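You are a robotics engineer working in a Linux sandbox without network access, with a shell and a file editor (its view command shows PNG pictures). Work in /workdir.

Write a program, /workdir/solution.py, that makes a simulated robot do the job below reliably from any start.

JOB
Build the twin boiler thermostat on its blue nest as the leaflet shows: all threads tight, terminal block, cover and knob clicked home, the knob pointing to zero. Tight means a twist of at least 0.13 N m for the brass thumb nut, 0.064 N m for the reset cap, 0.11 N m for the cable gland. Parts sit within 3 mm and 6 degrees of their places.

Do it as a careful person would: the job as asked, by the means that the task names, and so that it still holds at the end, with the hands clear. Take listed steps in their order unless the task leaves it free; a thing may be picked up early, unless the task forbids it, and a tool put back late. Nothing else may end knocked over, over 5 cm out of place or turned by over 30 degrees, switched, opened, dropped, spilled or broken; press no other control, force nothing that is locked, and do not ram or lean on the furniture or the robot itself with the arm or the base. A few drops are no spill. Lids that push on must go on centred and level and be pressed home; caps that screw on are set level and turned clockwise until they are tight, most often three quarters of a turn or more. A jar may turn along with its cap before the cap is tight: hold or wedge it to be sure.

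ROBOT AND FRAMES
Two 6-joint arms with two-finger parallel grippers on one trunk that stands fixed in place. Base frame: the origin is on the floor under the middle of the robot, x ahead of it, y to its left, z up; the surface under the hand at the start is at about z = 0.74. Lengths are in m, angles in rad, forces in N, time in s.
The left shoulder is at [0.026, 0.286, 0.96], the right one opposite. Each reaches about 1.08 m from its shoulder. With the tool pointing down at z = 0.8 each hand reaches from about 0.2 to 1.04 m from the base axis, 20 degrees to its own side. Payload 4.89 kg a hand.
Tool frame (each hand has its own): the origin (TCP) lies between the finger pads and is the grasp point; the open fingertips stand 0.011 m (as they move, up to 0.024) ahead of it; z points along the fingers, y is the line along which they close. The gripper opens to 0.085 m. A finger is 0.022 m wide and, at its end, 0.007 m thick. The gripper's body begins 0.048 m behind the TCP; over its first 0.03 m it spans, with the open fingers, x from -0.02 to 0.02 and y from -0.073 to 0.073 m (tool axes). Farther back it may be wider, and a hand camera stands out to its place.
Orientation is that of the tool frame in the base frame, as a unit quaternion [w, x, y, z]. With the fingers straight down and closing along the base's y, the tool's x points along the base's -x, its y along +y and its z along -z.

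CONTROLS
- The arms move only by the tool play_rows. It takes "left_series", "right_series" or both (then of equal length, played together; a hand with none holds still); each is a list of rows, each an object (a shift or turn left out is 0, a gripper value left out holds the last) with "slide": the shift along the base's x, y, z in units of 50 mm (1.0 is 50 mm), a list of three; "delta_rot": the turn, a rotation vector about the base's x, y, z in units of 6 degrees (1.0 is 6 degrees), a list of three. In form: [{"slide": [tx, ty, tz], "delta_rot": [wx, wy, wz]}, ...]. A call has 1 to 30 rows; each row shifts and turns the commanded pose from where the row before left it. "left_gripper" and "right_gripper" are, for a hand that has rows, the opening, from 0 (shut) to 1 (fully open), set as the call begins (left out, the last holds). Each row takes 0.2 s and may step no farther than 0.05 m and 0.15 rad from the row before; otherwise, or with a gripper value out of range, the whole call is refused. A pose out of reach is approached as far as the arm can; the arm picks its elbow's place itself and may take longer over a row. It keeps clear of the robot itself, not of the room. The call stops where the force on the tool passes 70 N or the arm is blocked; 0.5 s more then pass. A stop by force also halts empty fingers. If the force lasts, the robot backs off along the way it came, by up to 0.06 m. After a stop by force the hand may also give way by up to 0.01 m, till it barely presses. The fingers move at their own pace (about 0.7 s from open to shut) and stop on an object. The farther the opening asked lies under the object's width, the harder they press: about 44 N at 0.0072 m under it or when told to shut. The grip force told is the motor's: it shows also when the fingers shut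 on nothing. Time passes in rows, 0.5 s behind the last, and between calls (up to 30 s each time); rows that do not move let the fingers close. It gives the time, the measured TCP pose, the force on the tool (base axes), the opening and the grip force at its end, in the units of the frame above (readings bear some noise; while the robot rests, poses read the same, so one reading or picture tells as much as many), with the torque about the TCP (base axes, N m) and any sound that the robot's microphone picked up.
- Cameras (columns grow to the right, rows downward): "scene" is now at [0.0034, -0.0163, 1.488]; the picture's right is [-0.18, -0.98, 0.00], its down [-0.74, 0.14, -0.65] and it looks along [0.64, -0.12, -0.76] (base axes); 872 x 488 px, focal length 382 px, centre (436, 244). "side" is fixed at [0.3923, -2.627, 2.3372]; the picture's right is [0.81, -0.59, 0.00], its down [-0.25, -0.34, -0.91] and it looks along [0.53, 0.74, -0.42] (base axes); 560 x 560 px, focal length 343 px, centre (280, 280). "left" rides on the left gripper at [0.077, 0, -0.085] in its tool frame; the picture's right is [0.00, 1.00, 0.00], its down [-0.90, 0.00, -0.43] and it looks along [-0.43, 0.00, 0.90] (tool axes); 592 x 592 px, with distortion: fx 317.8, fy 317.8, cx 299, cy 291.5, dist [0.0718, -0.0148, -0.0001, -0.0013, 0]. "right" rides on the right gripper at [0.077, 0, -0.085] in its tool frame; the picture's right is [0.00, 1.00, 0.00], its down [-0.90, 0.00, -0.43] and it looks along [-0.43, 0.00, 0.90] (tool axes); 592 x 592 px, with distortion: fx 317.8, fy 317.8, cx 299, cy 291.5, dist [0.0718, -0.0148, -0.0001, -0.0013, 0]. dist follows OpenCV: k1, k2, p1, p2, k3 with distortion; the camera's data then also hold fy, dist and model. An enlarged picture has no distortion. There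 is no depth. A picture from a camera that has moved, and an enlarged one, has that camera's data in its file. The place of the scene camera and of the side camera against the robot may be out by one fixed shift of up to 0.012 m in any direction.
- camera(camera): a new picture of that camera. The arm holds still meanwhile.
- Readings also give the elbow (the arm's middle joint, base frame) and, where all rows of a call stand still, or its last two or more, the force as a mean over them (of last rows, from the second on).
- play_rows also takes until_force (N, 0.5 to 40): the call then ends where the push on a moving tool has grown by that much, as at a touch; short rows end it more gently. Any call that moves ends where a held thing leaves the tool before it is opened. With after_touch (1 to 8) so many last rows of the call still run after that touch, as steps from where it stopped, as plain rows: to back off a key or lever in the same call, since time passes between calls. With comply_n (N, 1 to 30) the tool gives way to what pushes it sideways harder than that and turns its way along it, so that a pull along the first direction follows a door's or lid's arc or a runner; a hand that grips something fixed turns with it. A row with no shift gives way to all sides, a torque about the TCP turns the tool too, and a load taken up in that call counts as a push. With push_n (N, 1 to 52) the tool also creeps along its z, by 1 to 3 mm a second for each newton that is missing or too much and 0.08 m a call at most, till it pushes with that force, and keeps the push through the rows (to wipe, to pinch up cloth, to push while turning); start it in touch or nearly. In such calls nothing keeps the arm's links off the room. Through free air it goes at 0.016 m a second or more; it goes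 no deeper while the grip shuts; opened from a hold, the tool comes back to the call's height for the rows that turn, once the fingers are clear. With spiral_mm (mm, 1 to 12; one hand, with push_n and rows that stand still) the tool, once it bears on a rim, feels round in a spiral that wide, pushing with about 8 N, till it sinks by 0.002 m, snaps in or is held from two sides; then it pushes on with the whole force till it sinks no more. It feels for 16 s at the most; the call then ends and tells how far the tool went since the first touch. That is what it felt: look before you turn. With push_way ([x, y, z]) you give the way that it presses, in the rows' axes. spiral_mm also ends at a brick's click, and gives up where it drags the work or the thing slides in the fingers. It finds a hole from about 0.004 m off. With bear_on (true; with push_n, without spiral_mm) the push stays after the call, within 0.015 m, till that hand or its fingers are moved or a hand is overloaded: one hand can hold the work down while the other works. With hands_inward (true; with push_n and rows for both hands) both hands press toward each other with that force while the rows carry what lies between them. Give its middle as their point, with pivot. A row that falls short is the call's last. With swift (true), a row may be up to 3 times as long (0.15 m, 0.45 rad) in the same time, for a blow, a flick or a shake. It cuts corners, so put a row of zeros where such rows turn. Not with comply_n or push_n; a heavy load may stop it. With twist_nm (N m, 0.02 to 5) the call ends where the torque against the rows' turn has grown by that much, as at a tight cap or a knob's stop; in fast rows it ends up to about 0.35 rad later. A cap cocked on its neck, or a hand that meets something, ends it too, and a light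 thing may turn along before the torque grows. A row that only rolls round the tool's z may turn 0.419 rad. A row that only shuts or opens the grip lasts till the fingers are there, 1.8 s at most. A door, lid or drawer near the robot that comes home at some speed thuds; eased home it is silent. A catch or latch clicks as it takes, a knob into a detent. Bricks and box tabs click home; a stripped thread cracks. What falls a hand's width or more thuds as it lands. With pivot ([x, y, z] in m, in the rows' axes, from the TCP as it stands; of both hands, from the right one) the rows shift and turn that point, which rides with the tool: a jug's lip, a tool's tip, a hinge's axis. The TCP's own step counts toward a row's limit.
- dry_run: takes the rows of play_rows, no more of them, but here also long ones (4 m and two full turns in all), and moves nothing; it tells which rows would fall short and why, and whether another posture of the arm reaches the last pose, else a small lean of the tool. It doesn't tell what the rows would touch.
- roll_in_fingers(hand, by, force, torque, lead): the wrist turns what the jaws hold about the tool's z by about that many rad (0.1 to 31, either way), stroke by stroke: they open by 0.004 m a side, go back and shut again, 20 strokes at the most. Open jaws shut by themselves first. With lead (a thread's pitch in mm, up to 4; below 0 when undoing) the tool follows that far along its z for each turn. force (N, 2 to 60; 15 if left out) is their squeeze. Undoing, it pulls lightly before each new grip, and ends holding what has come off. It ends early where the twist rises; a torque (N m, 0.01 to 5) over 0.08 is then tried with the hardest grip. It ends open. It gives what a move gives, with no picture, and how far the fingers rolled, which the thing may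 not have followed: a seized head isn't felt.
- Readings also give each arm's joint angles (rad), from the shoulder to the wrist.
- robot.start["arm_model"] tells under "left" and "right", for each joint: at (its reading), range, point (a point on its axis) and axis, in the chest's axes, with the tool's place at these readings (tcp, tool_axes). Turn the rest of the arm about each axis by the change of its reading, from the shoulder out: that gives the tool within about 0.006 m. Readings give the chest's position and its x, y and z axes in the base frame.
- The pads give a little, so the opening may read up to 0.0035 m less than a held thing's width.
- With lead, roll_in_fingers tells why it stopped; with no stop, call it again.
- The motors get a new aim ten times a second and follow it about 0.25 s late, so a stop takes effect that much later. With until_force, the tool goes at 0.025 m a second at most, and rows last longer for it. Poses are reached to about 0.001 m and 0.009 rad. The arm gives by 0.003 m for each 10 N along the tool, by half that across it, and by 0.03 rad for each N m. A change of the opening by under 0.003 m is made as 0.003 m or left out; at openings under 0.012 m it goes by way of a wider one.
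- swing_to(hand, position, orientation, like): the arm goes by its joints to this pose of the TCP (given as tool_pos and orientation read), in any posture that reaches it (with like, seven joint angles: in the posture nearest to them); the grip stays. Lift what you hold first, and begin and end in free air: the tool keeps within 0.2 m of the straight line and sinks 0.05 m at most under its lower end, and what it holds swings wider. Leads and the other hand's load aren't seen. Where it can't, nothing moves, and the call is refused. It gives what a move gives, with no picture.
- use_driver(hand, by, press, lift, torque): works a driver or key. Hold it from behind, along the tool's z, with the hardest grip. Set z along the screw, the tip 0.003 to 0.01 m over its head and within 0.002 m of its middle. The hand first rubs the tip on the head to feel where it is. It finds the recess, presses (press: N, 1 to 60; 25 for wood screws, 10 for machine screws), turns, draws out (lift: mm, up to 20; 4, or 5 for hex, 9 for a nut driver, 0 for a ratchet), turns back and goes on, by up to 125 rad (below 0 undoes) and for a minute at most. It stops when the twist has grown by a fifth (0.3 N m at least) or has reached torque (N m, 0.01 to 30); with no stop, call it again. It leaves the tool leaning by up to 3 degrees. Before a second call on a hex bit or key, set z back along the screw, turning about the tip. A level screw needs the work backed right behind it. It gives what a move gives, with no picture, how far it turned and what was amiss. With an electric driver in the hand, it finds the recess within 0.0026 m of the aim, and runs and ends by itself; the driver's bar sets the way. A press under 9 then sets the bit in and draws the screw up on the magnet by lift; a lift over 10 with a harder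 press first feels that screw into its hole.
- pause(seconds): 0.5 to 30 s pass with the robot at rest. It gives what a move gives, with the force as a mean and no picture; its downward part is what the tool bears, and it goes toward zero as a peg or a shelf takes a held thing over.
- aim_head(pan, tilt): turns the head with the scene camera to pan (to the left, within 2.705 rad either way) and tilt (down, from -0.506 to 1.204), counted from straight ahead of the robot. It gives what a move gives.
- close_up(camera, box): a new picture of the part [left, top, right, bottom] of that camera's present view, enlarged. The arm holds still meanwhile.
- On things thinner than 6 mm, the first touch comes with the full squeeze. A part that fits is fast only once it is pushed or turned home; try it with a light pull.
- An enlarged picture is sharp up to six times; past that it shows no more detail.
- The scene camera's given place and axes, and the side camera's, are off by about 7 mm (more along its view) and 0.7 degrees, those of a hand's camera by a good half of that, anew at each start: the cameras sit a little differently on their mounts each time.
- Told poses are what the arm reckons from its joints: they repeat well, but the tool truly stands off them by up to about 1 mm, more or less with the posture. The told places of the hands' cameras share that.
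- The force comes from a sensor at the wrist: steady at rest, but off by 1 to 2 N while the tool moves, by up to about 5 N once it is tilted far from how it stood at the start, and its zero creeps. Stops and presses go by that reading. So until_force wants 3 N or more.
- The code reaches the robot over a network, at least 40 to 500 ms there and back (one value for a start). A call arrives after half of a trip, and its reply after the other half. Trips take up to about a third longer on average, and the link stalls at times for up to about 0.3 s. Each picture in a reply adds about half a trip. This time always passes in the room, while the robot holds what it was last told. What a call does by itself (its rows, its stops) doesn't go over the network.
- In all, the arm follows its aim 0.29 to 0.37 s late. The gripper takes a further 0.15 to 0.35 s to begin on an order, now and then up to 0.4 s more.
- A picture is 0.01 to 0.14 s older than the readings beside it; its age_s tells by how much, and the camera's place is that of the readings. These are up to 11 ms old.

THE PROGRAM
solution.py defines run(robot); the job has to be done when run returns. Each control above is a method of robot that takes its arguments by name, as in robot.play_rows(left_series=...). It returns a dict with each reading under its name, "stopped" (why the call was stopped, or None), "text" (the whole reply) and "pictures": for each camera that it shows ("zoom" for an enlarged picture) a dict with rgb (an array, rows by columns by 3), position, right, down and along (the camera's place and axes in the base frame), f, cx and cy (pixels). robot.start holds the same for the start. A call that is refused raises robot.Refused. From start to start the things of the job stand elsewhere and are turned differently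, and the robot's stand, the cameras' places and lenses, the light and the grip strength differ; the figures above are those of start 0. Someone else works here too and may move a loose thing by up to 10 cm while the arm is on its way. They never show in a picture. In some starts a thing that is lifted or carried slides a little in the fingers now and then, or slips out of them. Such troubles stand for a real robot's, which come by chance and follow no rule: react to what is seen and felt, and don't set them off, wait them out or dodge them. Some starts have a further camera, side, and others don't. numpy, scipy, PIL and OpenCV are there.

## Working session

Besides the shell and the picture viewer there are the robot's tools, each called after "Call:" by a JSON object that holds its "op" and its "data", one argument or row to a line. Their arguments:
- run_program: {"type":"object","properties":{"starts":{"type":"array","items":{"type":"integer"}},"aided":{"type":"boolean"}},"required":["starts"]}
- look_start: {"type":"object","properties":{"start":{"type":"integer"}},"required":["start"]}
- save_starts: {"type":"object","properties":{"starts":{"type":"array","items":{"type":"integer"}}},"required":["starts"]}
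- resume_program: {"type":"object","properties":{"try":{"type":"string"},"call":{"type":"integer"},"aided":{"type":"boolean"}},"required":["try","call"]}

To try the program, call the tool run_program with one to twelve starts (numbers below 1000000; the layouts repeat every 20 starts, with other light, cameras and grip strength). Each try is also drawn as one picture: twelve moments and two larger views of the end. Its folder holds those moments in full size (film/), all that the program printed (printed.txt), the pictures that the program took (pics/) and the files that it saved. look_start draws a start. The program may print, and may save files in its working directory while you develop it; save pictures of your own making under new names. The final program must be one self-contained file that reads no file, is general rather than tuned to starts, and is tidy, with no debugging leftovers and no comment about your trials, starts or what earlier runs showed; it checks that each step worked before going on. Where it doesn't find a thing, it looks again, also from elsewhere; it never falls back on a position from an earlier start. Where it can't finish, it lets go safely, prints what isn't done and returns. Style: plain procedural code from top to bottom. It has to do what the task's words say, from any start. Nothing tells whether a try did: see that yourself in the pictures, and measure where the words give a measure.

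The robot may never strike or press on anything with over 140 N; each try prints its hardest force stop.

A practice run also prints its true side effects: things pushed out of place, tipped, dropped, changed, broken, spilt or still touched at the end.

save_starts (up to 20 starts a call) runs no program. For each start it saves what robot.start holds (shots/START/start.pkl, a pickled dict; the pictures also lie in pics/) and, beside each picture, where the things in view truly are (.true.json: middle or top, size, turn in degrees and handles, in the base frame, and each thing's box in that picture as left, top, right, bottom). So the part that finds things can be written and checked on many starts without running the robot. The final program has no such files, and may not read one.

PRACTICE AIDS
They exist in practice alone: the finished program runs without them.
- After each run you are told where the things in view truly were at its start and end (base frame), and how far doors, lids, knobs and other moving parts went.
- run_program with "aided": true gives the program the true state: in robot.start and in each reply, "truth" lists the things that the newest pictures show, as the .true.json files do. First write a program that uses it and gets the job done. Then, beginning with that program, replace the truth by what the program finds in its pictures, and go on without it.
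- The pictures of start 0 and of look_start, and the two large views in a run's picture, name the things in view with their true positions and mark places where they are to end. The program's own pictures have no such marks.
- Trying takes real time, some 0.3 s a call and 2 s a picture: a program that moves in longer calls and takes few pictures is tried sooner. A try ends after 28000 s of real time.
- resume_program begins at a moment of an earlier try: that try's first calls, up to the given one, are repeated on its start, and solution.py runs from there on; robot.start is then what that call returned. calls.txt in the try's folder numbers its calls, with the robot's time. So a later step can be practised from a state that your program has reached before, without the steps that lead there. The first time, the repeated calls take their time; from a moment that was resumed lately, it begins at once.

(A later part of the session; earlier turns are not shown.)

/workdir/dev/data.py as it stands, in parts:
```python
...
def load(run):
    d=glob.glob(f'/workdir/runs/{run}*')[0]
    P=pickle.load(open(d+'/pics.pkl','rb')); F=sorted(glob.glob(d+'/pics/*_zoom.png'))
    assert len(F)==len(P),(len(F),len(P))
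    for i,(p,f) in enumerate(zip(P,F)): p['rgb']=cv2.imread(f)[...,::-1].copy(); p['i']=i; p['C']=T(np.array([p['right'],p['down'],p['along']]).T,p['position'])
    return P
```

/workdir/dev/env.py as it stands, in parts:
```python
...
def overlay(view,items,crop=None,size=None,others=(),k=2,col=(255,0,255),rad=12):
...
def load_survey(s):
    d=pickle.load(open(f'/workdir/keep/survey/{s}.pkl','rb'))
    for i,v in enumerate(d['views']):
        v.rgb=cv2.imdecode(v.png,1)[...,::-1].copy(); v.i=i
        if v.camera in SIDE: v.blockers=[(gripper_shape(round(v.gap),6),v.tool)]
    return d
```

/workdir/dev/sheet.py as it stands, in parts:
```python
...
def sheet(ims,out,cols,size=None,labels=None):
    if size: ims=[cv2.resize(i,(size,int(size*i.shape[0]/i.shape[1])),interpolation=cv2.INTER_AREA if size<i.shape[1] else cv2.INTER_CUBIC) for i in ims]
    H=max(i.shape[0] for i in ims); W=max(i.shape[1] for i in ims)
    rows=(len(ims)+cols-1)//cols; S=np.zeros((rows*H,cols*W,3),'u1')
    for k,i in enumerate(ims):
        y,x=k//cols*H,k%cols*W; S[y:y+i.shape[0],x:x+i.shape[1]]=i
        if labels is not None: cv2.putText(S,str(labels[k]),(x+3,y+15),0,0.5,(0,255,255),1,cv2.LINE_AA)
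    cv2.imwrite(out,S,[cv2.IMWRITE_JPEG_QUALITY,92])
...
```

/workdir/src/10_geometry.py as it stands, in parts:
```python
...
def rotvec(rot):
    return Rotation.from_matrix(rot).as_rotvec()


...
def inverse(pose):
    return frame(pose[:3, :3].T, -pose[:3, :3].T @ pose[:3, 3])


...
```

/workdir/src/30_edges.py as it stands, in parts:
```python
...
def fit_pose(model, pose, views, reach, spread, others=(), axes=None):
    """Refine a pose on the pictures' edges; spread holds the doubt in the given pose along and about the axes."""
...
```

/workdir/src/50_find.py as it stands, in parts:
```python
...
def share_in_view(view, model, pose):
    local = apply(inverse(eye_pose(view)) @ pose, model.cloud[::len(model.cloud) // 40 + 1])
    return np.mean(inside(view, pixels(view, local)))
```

```bash
cd /workdir; cat src/50_find.py src/55_bench.py dev/env.py solution.py dev/pfit.py; cat shots/0/pics/*scene.true.json | head -c 3000; ls shots/0 shots/0/pics
```

```text
# ---------------------------------------------------------------- searching pictures for a model

DIRECTIONS = 8


def edge_maps(view, slack):
    """For each direction of edge, how clearly one runs within slack pixels; shrunk by half the slack."""
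    if ('edges', slack) not in view.cache:
        tensor, size, maps = gradients(view, 0.8 if slack <= 2 else 1.5), 2 * slack - 1, []
        for a in 2 * np.pi * np.arange(DIRECTIONS) / DIRECTIONS:
            power = np.maximum(tensor @ np.float32([1.8 * np.cos(a), 1.8 * np.sin(a), -0.8]), 0)
            clear = cv2.dilate(power / (power + 15 ** 2), np.ones((size, size)))[::slack // 2, ::slack // 2]
            maps.append(cv2.blur(clear, (3, 3)) - 0.5 * cv2.blur(clear, (15, 15)))
        view.cache['edges', slack] = np.array(maps, np.float16)
    return view.cache['edges', slack]


def colour_maps(view):
    if 'colours' not in view.cache:
        soft = np.log(cv2.blur(view.rgb, (2, 2))[::2, ::2].astype(np.float32) + 8)
        blue = np.clip((soft[..., 2] - soft[..., 0] - 0.3) * 4, 0, 1)
        view.cache['colours'] = np.array([blue if c == 'blue' else 0 * blue for c in COLOURS], np.float16)
    return view.cache['colours']

COLOURS = ('blue', 'red', 'green', 'brass', 'copper', 'cream', 'white', 'grey', 'steel', 'dark')


def thinned(indices, count):
    return indices[np.linspace(0, len(indices) - 1, min(count, len(indices))).astype(int)]


def read_maps(maps, layers, uv, shrink):
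    uv = np.clip((uv / shrink + 0.5).astype(int), 0, np.array(maps.shape[:0:-1]) - 1)
    return maps[layers, uv[..., 1], uv[..., 0]].astype(np.float32)


def scan(model, pose, views, shifts, slack, others=()):
    """How well the model's edges and colours agree with the pictures when it is shifted by each of these."""
    sums, counts = np.zeros((2, len(shifts))), np.zeros((2, len(shifts)))
    for view in views:
        local = inverse(eye_pose(view)) @ pose
        eye, moved = inverse(local)[:3, 3], (shifts @ eye_pose(view)[:3, :3]).astype(np.float32)[:, None]
        edges = facing_edges(model, eye)
        edges = edges[thinned(np.searchsorted(np.cumsum(model.weights[edges]), np.arange(model.weights[edges].sum())), 160)]
        skin = thinned(np.flatnonzero(dot(model.normals, unit(eye - model.skin)) > 0.3), 70)
        points = np.concatenate([model.points[edges], model.skin[skin]])
        seen = ~screened(view, model, pose, points, others)
        edges, skin = edges[seen[:len(edges)]], skin[seen[len(edges):]]
        normals = edge_normals(view, local, model.points[edges], model.tangents[edges])[1]
        bins = np.round(np.arctan2(normals[:, 1], normals[:, 0]) / np.pi * DIRECTIONS).astype(int) % DIRECTIONS
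        uv = pixels(view, apply(local, points[seen]).astype(np.float32) + moved)
        valid, n = inside(view, uv), len(edges)
        width = 2 ** int(np.clip(np.round(np.log2(slack * view.f / max(local[2, 3], 0.02))), 1, 4))
        sums[0] += dot(read_maps(edge_maps(view, width), bins, uv[:, :n], width // 2), valid[:, :n])
        sums[1] += dot(read_maps(colour_maps(view), [COLOURS.index(c) for c in model.colours[skin]], uv[:, n:], 2), valid[:, n:])
        counts += valid[:, :n].sum(axis=1), valid[:, n:].sum(axis=1)
    return np.sum(sums / (counts + [[15], [6]]), axis=0)


def square_of_shifts(radius, step):
    steps = np.arange(-round(radius / step), round(radius / step) + 1) * step
    return np.array([(x, y, 0.0) for x in steps for y in steps])


def best_shift(model, poses, views, radius, step):
    """The best of these poses shifted over the table, with its score."""
    shifts = square_of_shifts(radius, step)
    scores = np.array([scan(model, pose, views, shifts, 0.7 * step) for pose in poses])
    i, j = np.unravel_index(scores.argmax(), scores.shape)
    return shifted(poses[i], shifts[j]), scores[i, j]


def share_in_view(view, model, pose):
    local = apply(inverse(eye_pose(view)) @ pose, model.cloud[::len(model.cloud) // 40 + 1])
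    return np.mean(inside(view, pixels(view, local)))


# ---------------------------------------------------------------- the bench and the cameras' true places


def find_nest(view):
    """The nest's pose from a picture of the whole bench, or None."""
    x, y = np.meshgrid(np.arange(0.2, 1.2, 0.004), np.arange(-0.9, 0.9, 0.004))
    places = np.stack([x, y, np.full_like(x, cell.table + 0.02)], axis=-1)
    uv = pixels(view, apply(inverse(eye_pose(view)), places))
    blue = read_maps(colour_maps(view), COLOURS.index('blue'), uv, 2) * inside(view, uv)
    density = cv2.GaussianBlur(blue, (0, 0), 8) - cv2.GaussianBlur(blue, (0, 0), 24)
    for _ in range(3):
        seed = places.reshape(-1, 3)[density.argmax()] - 0.02 * UP
        density[np.linalg.norm(places - seed, axis=-1) < 0.15] = -1
        poses = [frame(turn(UP * yaw), seed) for yaw in np.radians(np.arange(-170, -10, 4))]
        pose = best_shift(NEST, poses, [view], 0.05, 0.005)[0]
        pose, score = fit_pose(NEST, pose, [view], 8 * MM, [0.01, 0.01, 0.0001, 0.001, 0.001, 0.05])
        if score > 0.35:
            return pose
    return None


def set_nest(pose):
    cell.nest = pose
    cell.fixtures = {name: (model, pose @ place) for name, (model, place) in FIXTURES.items()}


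def calibrate(hand, views, extra=()):
    """Find where the hand's camera sits on its mount, from its pictures of the fixtures. Gives the nest's pose."""
    spread = np.array([0.006] * 3 + [0.008] * 3 + [0.02, 0.02, 0.0005, 0.0005, 0.0005, 0.03])

    def locate(x, match):
        return inverse(match.view.told @ twist(x[:6])) @ cell.nest @ twist(x[6:]) @ match.place

    def matched(view, model, place, pose, reach):
        match = match_edges(view, model, pose, reach)
        if match:
            match.place = place
        return match

    matches, x = [], np.zeros(12)
    for view in views:
        if share_in_view(view, NEST, cell.nest) > 0.6:
            pose = best_shift(NEST, [cell.nest], [view], 0.03, 0.003)[0]
            pose, score = fit_pose(NEST, pose, [view], 5 * MM, [0.01] * 3 + [0.02] * 3)
            if score > 0.3:
                matches.append(matched(view, NEST, at(), pose, 0.7 * MM))
    for width in (20, 8, 3, 1.5):
        x = solve(matches, locate, x, spread, width * MM)
    for reach in (4, 2, 1, 0.7):
        MOUNT_ERROR[hand], nest = twist(x[:6]), cell.nest @ twist(x[6:])
        matches = [matched(view, model, place, nest @ place, reach * MM) for view in views for model, place in FIXTURES.values()
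                   if share_in_view(view, model, nest @ place) > 0.3]
        matches = [match for match in matches if match]
        x = solve(matches, locate, x, spread, reach * MM / 2.2)
    MOUNT_ERROR[hand] = twist(x[:6])
    return cell.nest @ twist(x[6:]), edge_score(matches, lambda match: locate(x, match))
"""dev: exec the source files into one namespace"""
import glob,sys,pickle,time,os,json
sys.path.insert(0,'/workdir/dev')
for _f in sorted(glob.glob('/workdir/src/*.py')): exec(compile(open(_f).read(),_f,'exec'))
np.set_printoptions(precision=3,suppress=True,linewidth=170)
from sheet import sheet
def overlay(view,items,crop=None,size=None,others=(),k=2,col=(255,0,255),rad=12):
    im=cv2.resize(view.rgb[...,::-1],None,fx=k,fy=k,interpolation=cv2.INTER_CUBIC); U=[np.zeros((0,2))]
    for model,pose in items:
        local=inverse(eye_pose(view))@pose
        ch=facing_edges(model,inverse(local)[:3,3]); ch=ch[unblocked(view,model,pose,model.points[ch],[o for o in items if o[1] is not pose]+list(others))]
        U.append((pixels(view,apply(local,model.points[ch]))+.5)*k-.5)
    U=np.concatenate(U)
    lo=np.zeros(2,int); hi=np.array(im.shape[1::-1])
    if crop and len(U):
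        c=(U.min(0)+U.max(0))/2; r=min((U.max(0)-U.min(0)).max()/2*float(crop)*1.1+8,hi.min()/2); lo=np.clip(c-r,0,hi-2*r).astype(int); hi=lo+int(2*r)
    im=im[lo[1]:hi[1],lo[0]:hi[0]]; s=(size or 592)/im.shape[1]; im=cv2.resize(im,None,fx=s,fy=s,interpolation=cv2.INTER_AREA if s<1 else cv2.INTER_CUBIC)
    for u in (U-lo+.5)*s-.5: cv2.circle(im,tuple((u*16).round().astype(int).tolist()),rad,col,-1,cv2.LINE_AA,4)
    return im
def rectify(view,pose,xr,yr,k,z=0):
    X,Y=np.meshgrid(np.arange(xr[0],xr[1],1/k),np.arange(yr[1],yr[0],-1/k)); P=np.stack([X,Y,X*0+z],-1)*MM
    return lookup(view.rgb,pixels(view,apply(inverse(eye_pose(view))@pose,P)))[...,::-1].copy()
def load_survey(s):
    d=pickle.load(open(f'/workdir/keep/survey/{s}.pkl','rb'))
    for i,v in enumerate(d['views']):
        v.rgb=cv2.imdecode(v.png,1)[...,::-1].copy(); v.i=i
        if v.camera in SIDE: v.blockers=[(gripper_shape(round(v.gap),6),v.tool)]
    return d
exec(open('/workdir/dev/env.py').read())
def run(robot):
    t0=time.time(); cell.robot=robot; cell.reading=dict(robot.start); start=os.getcwd().split('start')[-1]
    views=[]; truth={}
    real=robot.close_up
    def keep(v,tag):
        v.tag=tag; v.gap=finger_gap(v.camera) if v.camera in SIDE else 0; views.append(v)
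    global order
    base=order
    def order(name,**a):
        r=base(name,**a); tr=r.get('truth') or []
        for t in (tr['things'] if isinstance(tr,dict) else tr):
            if 'centre' in t: truth[t['name'],tuple(t['centre'])]=t
            else: truth[t['name'],0]=t
        if r.get('stopped'): print('STOP',r['stopped'])
        return r
    v=make_view(robot.start['pictures']['scene'],'scene'); keep(v,'start')
    sc,N=find_nest(v); cell.nest=N; yaw=np.arctan2(N[1,0],N[0,0])
    cell.fixtures={k:(m,N@p) for k,(m,p) in FIXTURES.items()}
    cell.walls=[(shape(12,box(-640,640,485,500,0,700,'white')),N),(shape(12,box(-230,290,200,300,0,130,'white'),box(-230,290,250,400,0,300,'white')),N)]
    cell.working='right'
    u=pixels(v,apply(inverse(v.told)@N,np.array([.03,.2,.1])))
    keep(make_view(order('close_up',camera='scene',box=[float(x) for x in (u[0]-180,max(0,u[1]-110),u[0]+180,max(0,u[1]-110)+202)])['pictures']['zoom'],'scene'),'leaflet')
    S=[(x,20,0) for x in (-400,-150,100,350)]+[(x,-40,90) for x in (330,0,-350)]+[(x,20,180) for x in (-400,-150,100,350)]
    def goal(h,x,y,a,d=.385,sl=32,z=0): return good_viewpoint(h,apply(N,np.array([x,y,z])*MM),d,yaw+np.radians(a),np.radians(sl))
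    def able(h,G): return G is not None
    plan={h:[] for h in SIDE}
    for s in S:
        hs=[h for h in (('left','right') if s[0]<0 else ('right','left')) if able(h,goal(h,*s))]
        if hs: plan[hs[0]].append(s)
        else: print('unreachable',s)
    for h in SIDE:
        for a in (0,90,180):
            for s in [s for s in plan[h] if s[2]==a]:
                if not travel(h,goal(h,*s),85): print('no travel',h,s); continue
                for c in (158,434): keep(hand_picture(h,c,206,158),'survey')
            for x,y in ((0,0),(-236,78)):
                G=goal(h,x,y,a,.27,35,40)
                if able(h,G) and travel(h,G):
                    keep(picture_of(h,apply(N,np.array([[x+dx,y+dy,z] for dx in(-110,110) for dy in(-40,40) for z in(0,80)])*MM),.01),'near'); break
        for g in (30,):
            set_gap(h,g); keep(picture_of(h,apply(tool(h),np.array([[0,-g/2-12,20],[0,g/2+12,20],[11,0,-18],[-11,0,24]])*MM),.004),'fingers')
    for v in views: v.png=cv2.imencode('.jpg',v.rgb[...,::-1],[cv2.IMWRITE_JPEG_QUALITY,98,cv2.IMWRITE_JPEG_SAMPLING_FACTOR,cv2.IMWRITE_JPEG_SAMPLING_FACTOR_444])[1]; v.rgb=None; v.cache={}; v.blockers=[]
    pickle.dump(dict(views=views,nest=N,truth=list(truth.values())),open(f'/workdir/keep/survey/{int(start)%20}.pkl','wb'))
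    print(len(views),len(truth),'real',time.time()-t0,'sim',order('pause',seconds=.5)['t'])
"""dev: fit model parameters (and hand-eye) to multi-view pictures"""
import sys; sys.path.insert(0,'/workdir/dev')
import ortho as O
from data import load, sheet
import pickle
for f in ('10_geometry','30_edges'): exec(open(f'/workdir/src/{f}.py').read())
np.set_printoptions(precision=2,suppress=True,linewidth=170)
MOUNT_ERROR={h:twist(x) for h,x in O.CAL.items()}
def V(p):
    v=make_view(p,p['hand']); v.p=p; return v
def overlay(view,items,crop=None,size=None,others=()):
    k=2; im=cv2.resize(view.rgb[...,::-1],None,fx=k,fy=k,interpolation=cv2.INTER_CUBIC); U=[]
    for model,pose in items:
        local=inverse(eye_pose(view))@pose
        ch=facing_edges(model,inverse(local)[:3,3]); ch=ch[unblocked(view,model,pose,model.points[ch],[o for o in items if o[1] is not pose]+list(others))]
        U.append((pixels(view,apply(local,model.points[ch]))+.5)*k-.5)
    U=np.concatenate(U)
    lo=np.zeros(2,int); hi=np.array(im.shape[1::-1])
    if crop and len(U):
        c=(U.min(0)+U.max(0))/2; r=min((U.max(0)-U.min(0)).max()/2*1.1+8,hi.min()/2); lo=np.clip(c-r,0,hi-2*r).astype(int); hi=lo+int(2*r)
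    im=im[lo[1]:hi[1],lo[0]:hi[0]]; s=(size or 592)/im.shape[1]; im=cv2.resize(im,None,fx=s,fy=s,interpolation=cv2.INTER_AREA if s<1 else cv2.INTER_CUBIC)
    for u in (U-lo+.5)*s-.5: cv2.circle(im,tuple((u*16).round().astype(int).tolist()),12,(255,0,255),-1,cv2.LINE_AA,4)
    return im
class Par:
    def __init__(s): s.v={}
    def __call__(s,n,d): return s.v.setdefault(n,float(d))
def edges_of(parts): return np.concatenate([stack_edges(q) for q in parts])
def pfit(items,views,reaches=(4,2,1,.6),cal=(),vs=(0.3e-3,0.3e-3,0.3e-3,1e-3,1e-3,1e-3),psd=2.0,verbose=True,others=()):
    """items: list of dict(fn,step,pose,spread,par). returns with item['pose'], item['model'] updated"""
    n=0; sp=[]
    for it in items:
        it.setdefault('par',Par()); it['fn'](it['par']); it['names']=list(it['par'].v); it['v0']=np.array(list(it['par'].v.values())); it['o']=n; n+=6+len(it['names'])
        sp+=list(it.get('spread',[.01]*3+[.1]*3))+[psd*1e-3]*len(it['names']); it['pose0']=it['pose']
    co={}
    for h in cal: co[h]=n; n+=6; sp+=[.005]*3+[.01]*3
    for v in views: v.o=n; n+=6; sp+=list(vs); v.cam0=getattr(v,'cam0',v.camera); v.camera=('v',id(v))
    M0={h:MOUNT_ERROR[h].copy() for h in('left','right')}
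    sp=np.array(sp); x=np.zeros(n)
    def mount(v,x): return M0[v.cam0]@(twist(x[co[v.cam0]:co[v.cam0]+6]) if v.cam0 in co else np.eye(4))@twist(x[v.o:v.o+6])
    def setp(it,x): it['par'].v=dict(zip(it['names'],it['v0']+1000*x[it['o']+6:it['o']+6+len(it['names'])])); return it['fn'](it['par'])
    def pose(it,x): return it['pose0']@twist(x[it['o']:it['o']+6])
    def update():
        for v in views: MOUNT_ERROR[v.camera]=mount(v,x)
        for it in items: it['model']=shape(it['step'],*setp(it,x)); it['pose']=pose(it,x)
    for reach in reaches:
        update(); Ms=[]
        for it in items:
            md=it['model']; dP=[]
            for k in range(len(it['names'])):
                y=x.copy(); y[it['o']+6+k]+=1e-5; e=edges_of(setp(it,y)); dP.append(e[md.index,0]*(1-md.share)+e[md.index,1]*md.share)
            setp(it,x)
            for v in views:
                if 'ids' in it and v.p['i'] not in it['ids']: continue
                m=match_edges(v,md,it['pose'],reach*MM,[(o['model'],o['pose']) for o in items if o is not it]+list(others))
                if not m: continue
                loc=lambda y:inverse(v.told@mount(v,y))@pose(it,y)
                L=loc(x); base=across_edges(m,L); J=np.zeros((len(base),n))
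                for k in list(range(it['o'],it['o']+6))+list(range(v.o,v.o+6))+(list(range(co[v.cam0],co[v.cam0]+6)) if v.cam0 in co else []):
                    y=x.copy(); y[k]+=1e-5; J[:,k]=across_edges(m,loc(y))-base
                for k,q in enumerate(dP): J[:,it['o']+6+k]=np.sum(pixels(v,apply(L,q[m.chosen]))*m.normals,1)-base
                cols=np.flatnonzero(np.abs(J).sum(0)>0); m.cols=cols; Ms.append((m,base,J[:,cols]/1e-5/m.scale,it,v)); v.cache.clear()
        ch=np.zeros(n)
        for share in (1,.8,.65,.5,.5,.5):
            w=reach*MM/2.2*share; A=np.diag(1/sp**2); b=-(x+ch)/sp**2
            for m,base,J,it,v in Ms:
                pull,tr,_=assign(m,base+J@ch[m.cols]*m.scale,w); tr=tr*.25/max(w,1/m.scale,1e-4)**2; A[np.ix_(m.cols,m.cols)]+=J.T@(J*tr[:,None]); b[m.cols]+=J.T@(pull*tr)
            ch+=np.linalg.solve(A,b)
        x+=ch
    update(); sd=np.sqrt(np.diag(np.linalg.inv(A)))
    for it in items:
        sc=[(m.weights@assign(m,base+J@ch[m.cols]*m.scale,.3*MM)[2])/m.weights.sum() for m,base,J,i,v in Ms if i is it]
        if verbose: print(it.get('name'),'pos',it['pose'][:3,3]*1000,'ypr',Rotation.from_matrix(it['pose'][:3,:3]).as_euler('ZYX',degrees=True),'score %.2f'%np.mean(sc)); print('   ',' '.join(f"{k}={val:.2f}"+('?' if sd[it['o']+6+i]>3e-4 else '') for i,(k,val) in enumerate(it['par'].v.items())))
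    for h in cal:
        MOUNT_ERROR[h]=M0[h]@twist(x[co[h]:co[h]+6]); print(h,np.r_[MOUNT_ERROR[h][:3,3],rotvec(MOUNT_ERROR[h][:3,:3])]*1000,'sd',sd[co[h]:co[h]+6]*1000)
    for v in views: v.dx=x[v.o:v.o+6]; v.p['Ct']=eye_pose(v)
    return items
def show(items,views,cols=4,size=400,crop=True,out='/workdir/view/s.jpg'):
    sheet([overlay(v,[(i['model'],i['pose']) for i in items],crop,size) for v in views],out,cols,None,[v.p['i'] for v in views])
def savecal(): pickle.dump({h:np.r_[MOUNT_ERROR[h][:3,3],rotvec(MOUNT_ERROR[h][:3,:3])] for h in('left','right')},open('/workdir/keep/cal_model.pkl','wb'))
{"time_s": 0.0, "things": [{"name": "thermostat chassis", "centre": [0.559, 0.173, 0.78], "size": [0.176, 0.058, 0.066], "yaw": -7.0, "tilt": 10, "foot_top_z": [0.741, 0.82], "box": [293, 247, 330, 314]}, {"name": "bulb sensor", "centre": [0.8, -0.14, 0.751], "size": [0.036, 0.036, 0.076], "yaw": -67.0, "tilt": 77, "foot_top_z": [0.721, 0.781], "box": [422, 191, 440, 208]}, {"name": "ceramic switch deck", "centre": [0.513, 0.284, 0.755], "size": [0.044, 0.048, 0.031], "yaw": 158.0, "tilt": 0, "foot_top_z": [0.74, 0.771], "box": [249, 294, 279, 316]}, {"name": "push pin", "centre": [0.642, 0.251, 0.75], "size": [0.012, 0.012, 0.021], "yaw": -19.0, "tilt": 0, "foot_top_z": [0.74, 0.761]}, {"name": "copper contact blade", "centre": [0.706, 0.134, 0.744], "size": [0.044, 0.017, 0.009], "yaw": -132.0, "tilt": 0, "foot_top_z": [0.74, 0.749], "box": [323, 228, 340, 241]}, {"name": "return spring", "centre": [0.593, -0.355, 0.747], "size": [0.01, 0.01, 0.014], "yaw": 161.0, "tilt": 0, "foot_top_z": [0.74, 0.754]}, {"name": "bulb sensor", "centre": [0.809, 0.146, 0.751], "size": [0.036, 0.036, 0.076], "yaw": 60.0, "tilt": 77, "foot_top_z": [0.721, 0.781], "box": [320, 192, 338, 218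]}, {"name": "ceramic switch deck", "centre": [0.82, -0.03, 0.755], "size": [0.044, 0.048, 0.031], "yaw": -9.0, "tilt": 0, "foot_top_z": [0.74, 0.771], "box": [380, 188, 398, 205]}, {"name": "push pin", "centre": [0.809, 0.221, 0.75], "size": [0.012, 0.012, 0.021], "yaw": 91.0, "tilt": 0, "foot_top_z": [0.74, 0.761]}, {"name": "copper contact blade", "centre": [0.749, 0.347, 0.744], "size": [0.044, 0.017, 0.009], "yaw": -154.0, "tilt": 0, "foot_top_z": [0.74, 0.749], "box": [243, 225, 256, 240]}, {"name": "return spring", "centre": [0.578, -0.326, 0.747], "size": [0.01, 0.01, 0.014], "yaw": -27.0, "tilt": 0, "foot_top_z": [0.74, 0.754]}, {"name": "spindle bridge", "centre": [0.495, -0.019, 0.765], "size": [0.14, 0.031, 0.037], "yaw": 89.0, "tilt": 5, "foot_top_z": [0.74, 0.789], "box": [367, 281, 429, 300]}, {"name": "dial bezel", "centre": [0.693, -0.434, 0.744], "size": [0.044, 0.044, 0.008], "yaw": -135.0, "tilt": 0, "foot_top_z": [0.74, 0.748], "box": [530, 206, 546, 219]}, {"name": "terminal block", "centre": [0.786, -0.403, 0.748], "size": [0.016, 0.04, 0.016], "yaw": 20.0, "tilt": 0, "foot_top_z": [0.74, 0.756], "box": [510, 185, 525, 196]}, {"name": "brass thumb nut", "centre": [0.498, 0.045, 0.746], "size": [0.02, 0.02, 0.011], "yaw": -123.0, "tilt": 1, "foot_top_z": [0.74, 0.751]}, {"name": "brass thumb nut", "centre": [0.545, -0.027, 0.745], "size": [0.02, 0.02, 0.011], "yaw": 171.0, "tilt": 0, "foot_top_z": [0.74, 0.751], "box": [395, 270, 404, 278]}]}shots/0:
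pics
start.pkl

shots/0/pics:
000_left.json
000_left.png
000_left.true.json
000_right.json
000_right.png
000_right.true.json
000_scene.json
000_scene.png
000_scene.true.json
000_side.json
000_side.png
000_side.true.json
```

View /workdir/start0/pics/000_scene.png

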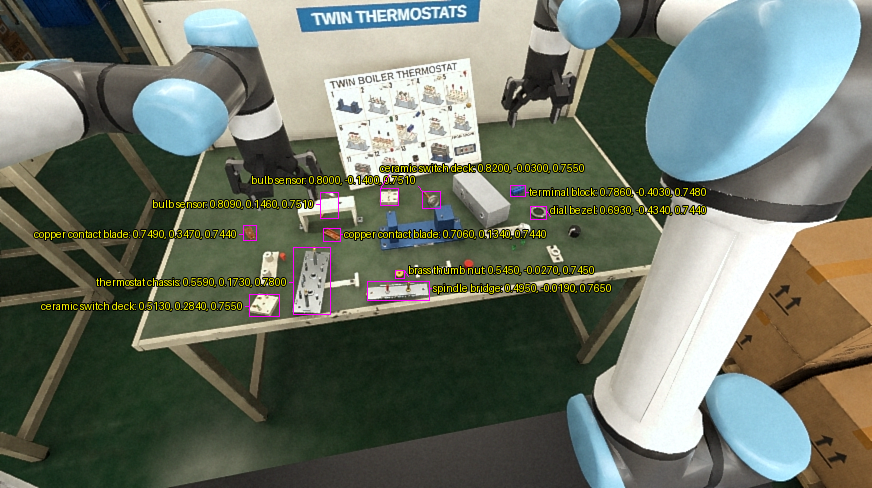

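```bash
cd /workdir; export OMP_NUM_THREADS=1 OPENBLAS_NUM_THREADS=1; cat dev/sheet.py; cat > /tmp/a.py <<'E'
exec(open('/workdir/dev/env.py').read())
d=load_survey(0); cal=pickle.load(open('/workdir/keep/survey/cal0.pkl','rb'))
for h in cal: MOUNT_ERROR[h]=cal[h][0]
vs=[v for v in d['views'] if v.tag=='survey']
print([(v.i,v.tag,v.camera) for v in d['views']])
sheet([v.rgb[...,::-1] for v in vs],'/workdir/view/s.jpg',6,330,[v.i for v in vs])
E
python3 /tmp/a.py
```

```text
import sys,cv2,numpy as np,glob
def sheet(ims,out,cols,size=None,labels=None):
    if size: ims=[cv2.resize(i,(size,int(size*i.shape[0]/i.shape[1])),interpolation=cv2.INTER_AREA if size<i.shape[1] else cv2.INTER_CUBIC) for i in ims]
    H=max(i.shape[0] for i in ims); W=max(i.shape[1] for i in ims)
    rows=(len(ims)+cols-1)//cols; S=np.zeros((rows*H,cols*W,3),'u1')
    for k,i in enumerate(ims):
        y,x=k//cols*H,k%cols*W; S[y:y+i.shape[0],x:x+i.shape[1]]=i
        if labels is not None: cv2.putText(S,str(labels[k]),(x+3,y+15),0,0.5,(0,255,255),1,cv2.LINE_AA)
    cv2.imwrite(out,S,[cv2.IMWRITE_JPEG_QUALITY,92])
if __name__=='__main__':
    run,cols,size=sys.argv[1],int(sys.argv[2]),int(sys.argv[3])
    ids=[]
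    for a in sys.argv[4:]:
        if '-' in a: x,y=a.split('-'); ids+=range(int(x),int(y)+1)
        else: ids.append(int(a))
    d=glob.glob(f'/workdir/runs/{run}*')[0]
    F=sorted(glob.glob(f'{d}/pics/*_zoom.png')); sheet([cv2.imread(F[i]) for i in ids],'/workdir/view/s.jpg',cols,size,ids)
[(0, 'start', 'scene'), (1, 'leaflet', 'scene'), (2, 'survey', 'left'), (3, 'survey', 'left'), (4, 'survey', 'left'), (5, 'survey', 'left'), (6, 'near', 'left'), (7, 'survey', 'left'), (8, 'survey', 'left'), (9, 'near', 'left'), (10, 'survey', 'left'), (11, 'survey', 'left'), (12, 'survey', 'left'), (13, 'survey', 'left'), (14, 'near', 'left'), (15, 'fingers', 'left'), (16, 'survey', 'right'), (17, 'survey', 'right'), (18, 'survey', 'right'), (19, 'survey', 'right'), (20, 'near', 'right'), (21, 'survey', 'right'), (22, 'survey', 'right'), (23, 'survey', 'right'), (24, 'survey', 'right'), (25, 'near', 'right'), (26, 'survey', 'right'), (27, 'survey', 'right'), (28, 'survey', 'right'), (29, 'survey', 'right'), (30, 'near', 'right'), (31, 'fingers', 'right')]
```

View /workdir/view/s.jpg

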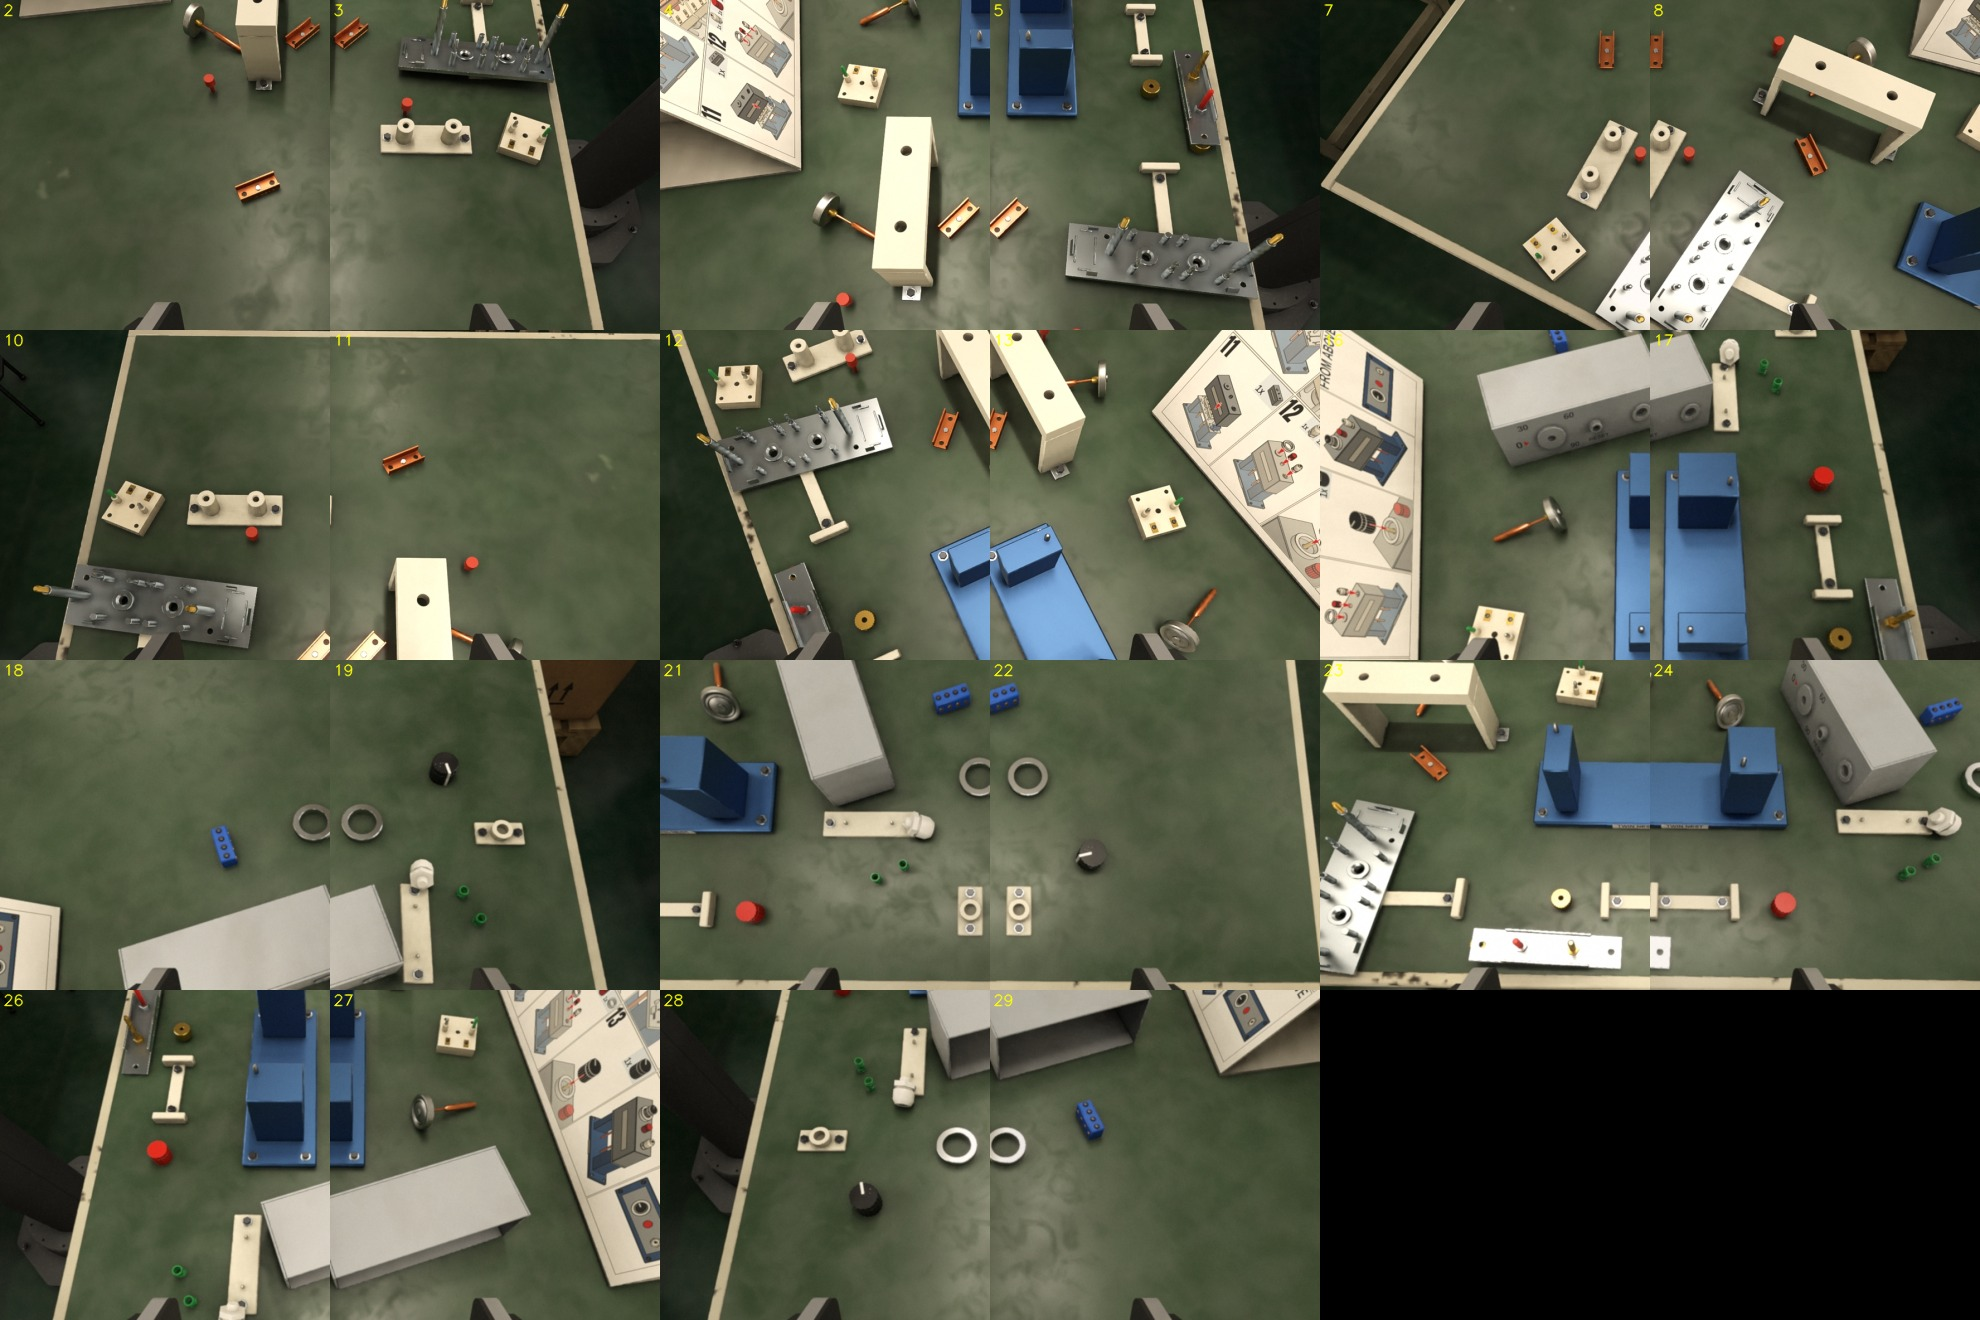

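```bash
cd /workdir; export OMP_NUM_THREADS=1 OPENBLAS_NUM_THREADS=1; cat > /tmp/a.py <<'E'
exec(open('/workdir/dev/env.py').read())
res={k:[] for k in FIXTURES}
ims=[]
for L in (1,2,3,4,5,6,7,8):
    d=load_survey(L); cal=pickle.load(open(f'/workdir/keep/survey/cal{L}.pkl','rb'))
    for h in cal: MOUNT_ERROR[h]=cal[h][0]
    vs=[v for v in d['views'] if v.tag in('survey','near')]
    for h in cal:
        N=cal[h][1]; fit={}
        for k,(m,p) in FIXTURES.items():
            V=[v for v in vs if v.camera==h and share_in_view(v,m,N@p)>.7]
            if len(V)<3: continue
            P,s=fit_pose(m,N@p,V,3*MM,[.005,.005,.001,.002,.002,.03]); fit[k]=P
            q=inverse(N)@P; res[k].append([*(q[:3,3]*1000),np.degrees(rotvec(q[:3,:3])[2]),s,SIDE[h]])
            if L==2 and len(ims)<24: ims+= [overlay(v,[(m,P)],1.0,400) for v in V[:2]]
for k,r in res.items():
    r=np.array(r)
    for s in (1,-1):
        q=r[r[:,5]==s]
        if len(q): print(k,s,len(q),np.median(q,0),q.std(0)[:4])
sheet(ims,'/workdir/view/s.jpg',5)
E
python3 /tmp/a.py
```

```text
nest 1 8 [-0.538  0.022 -0.223  0.16   0.498  1.   ] [0.248 0.055 0.12  0.066]
nest -1 8 [-0.224  0.176 -0.173  0.052  0.514 -1.   ] [0.064 0.104 0.139 0.036]
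rack 1 7 [-235.92    78.98    -0.638    0.207    0.531    1.   ] [0.121 0.131 0.176 0.048]
pin cups 1 8 [-385.308  -51.152    0.331    0.186    0.615    1.   ] [0.104 0.143 0.15  0.021]
gland ring -1 8 [ 325.078 -124.412   -0.324    0.048    0.603   -1.   ] [0.175 0.079 0.124 0.07 ]
spring pegs -1 8 [214.895 -29.559   0.449   0.02    0.668  -1.   ] [0.09  0.061 0.077 0.036]
bridge rest 1 7 [   9.755 -124.644   -0.342    0.128    0.49     1.   ] [0.072 0.319 0.339 0.231]
bridge rest -1 8 [   9.974 -124.756   -0.436    0.023    0.522   -1.   ] [0.113 0.118 0.141 0.132]
chassis rest 1 8 [-239.125 -125.419   -0.28     0.18     0.098    1.   ] [1.803 0.421 0.666 0.519]
```

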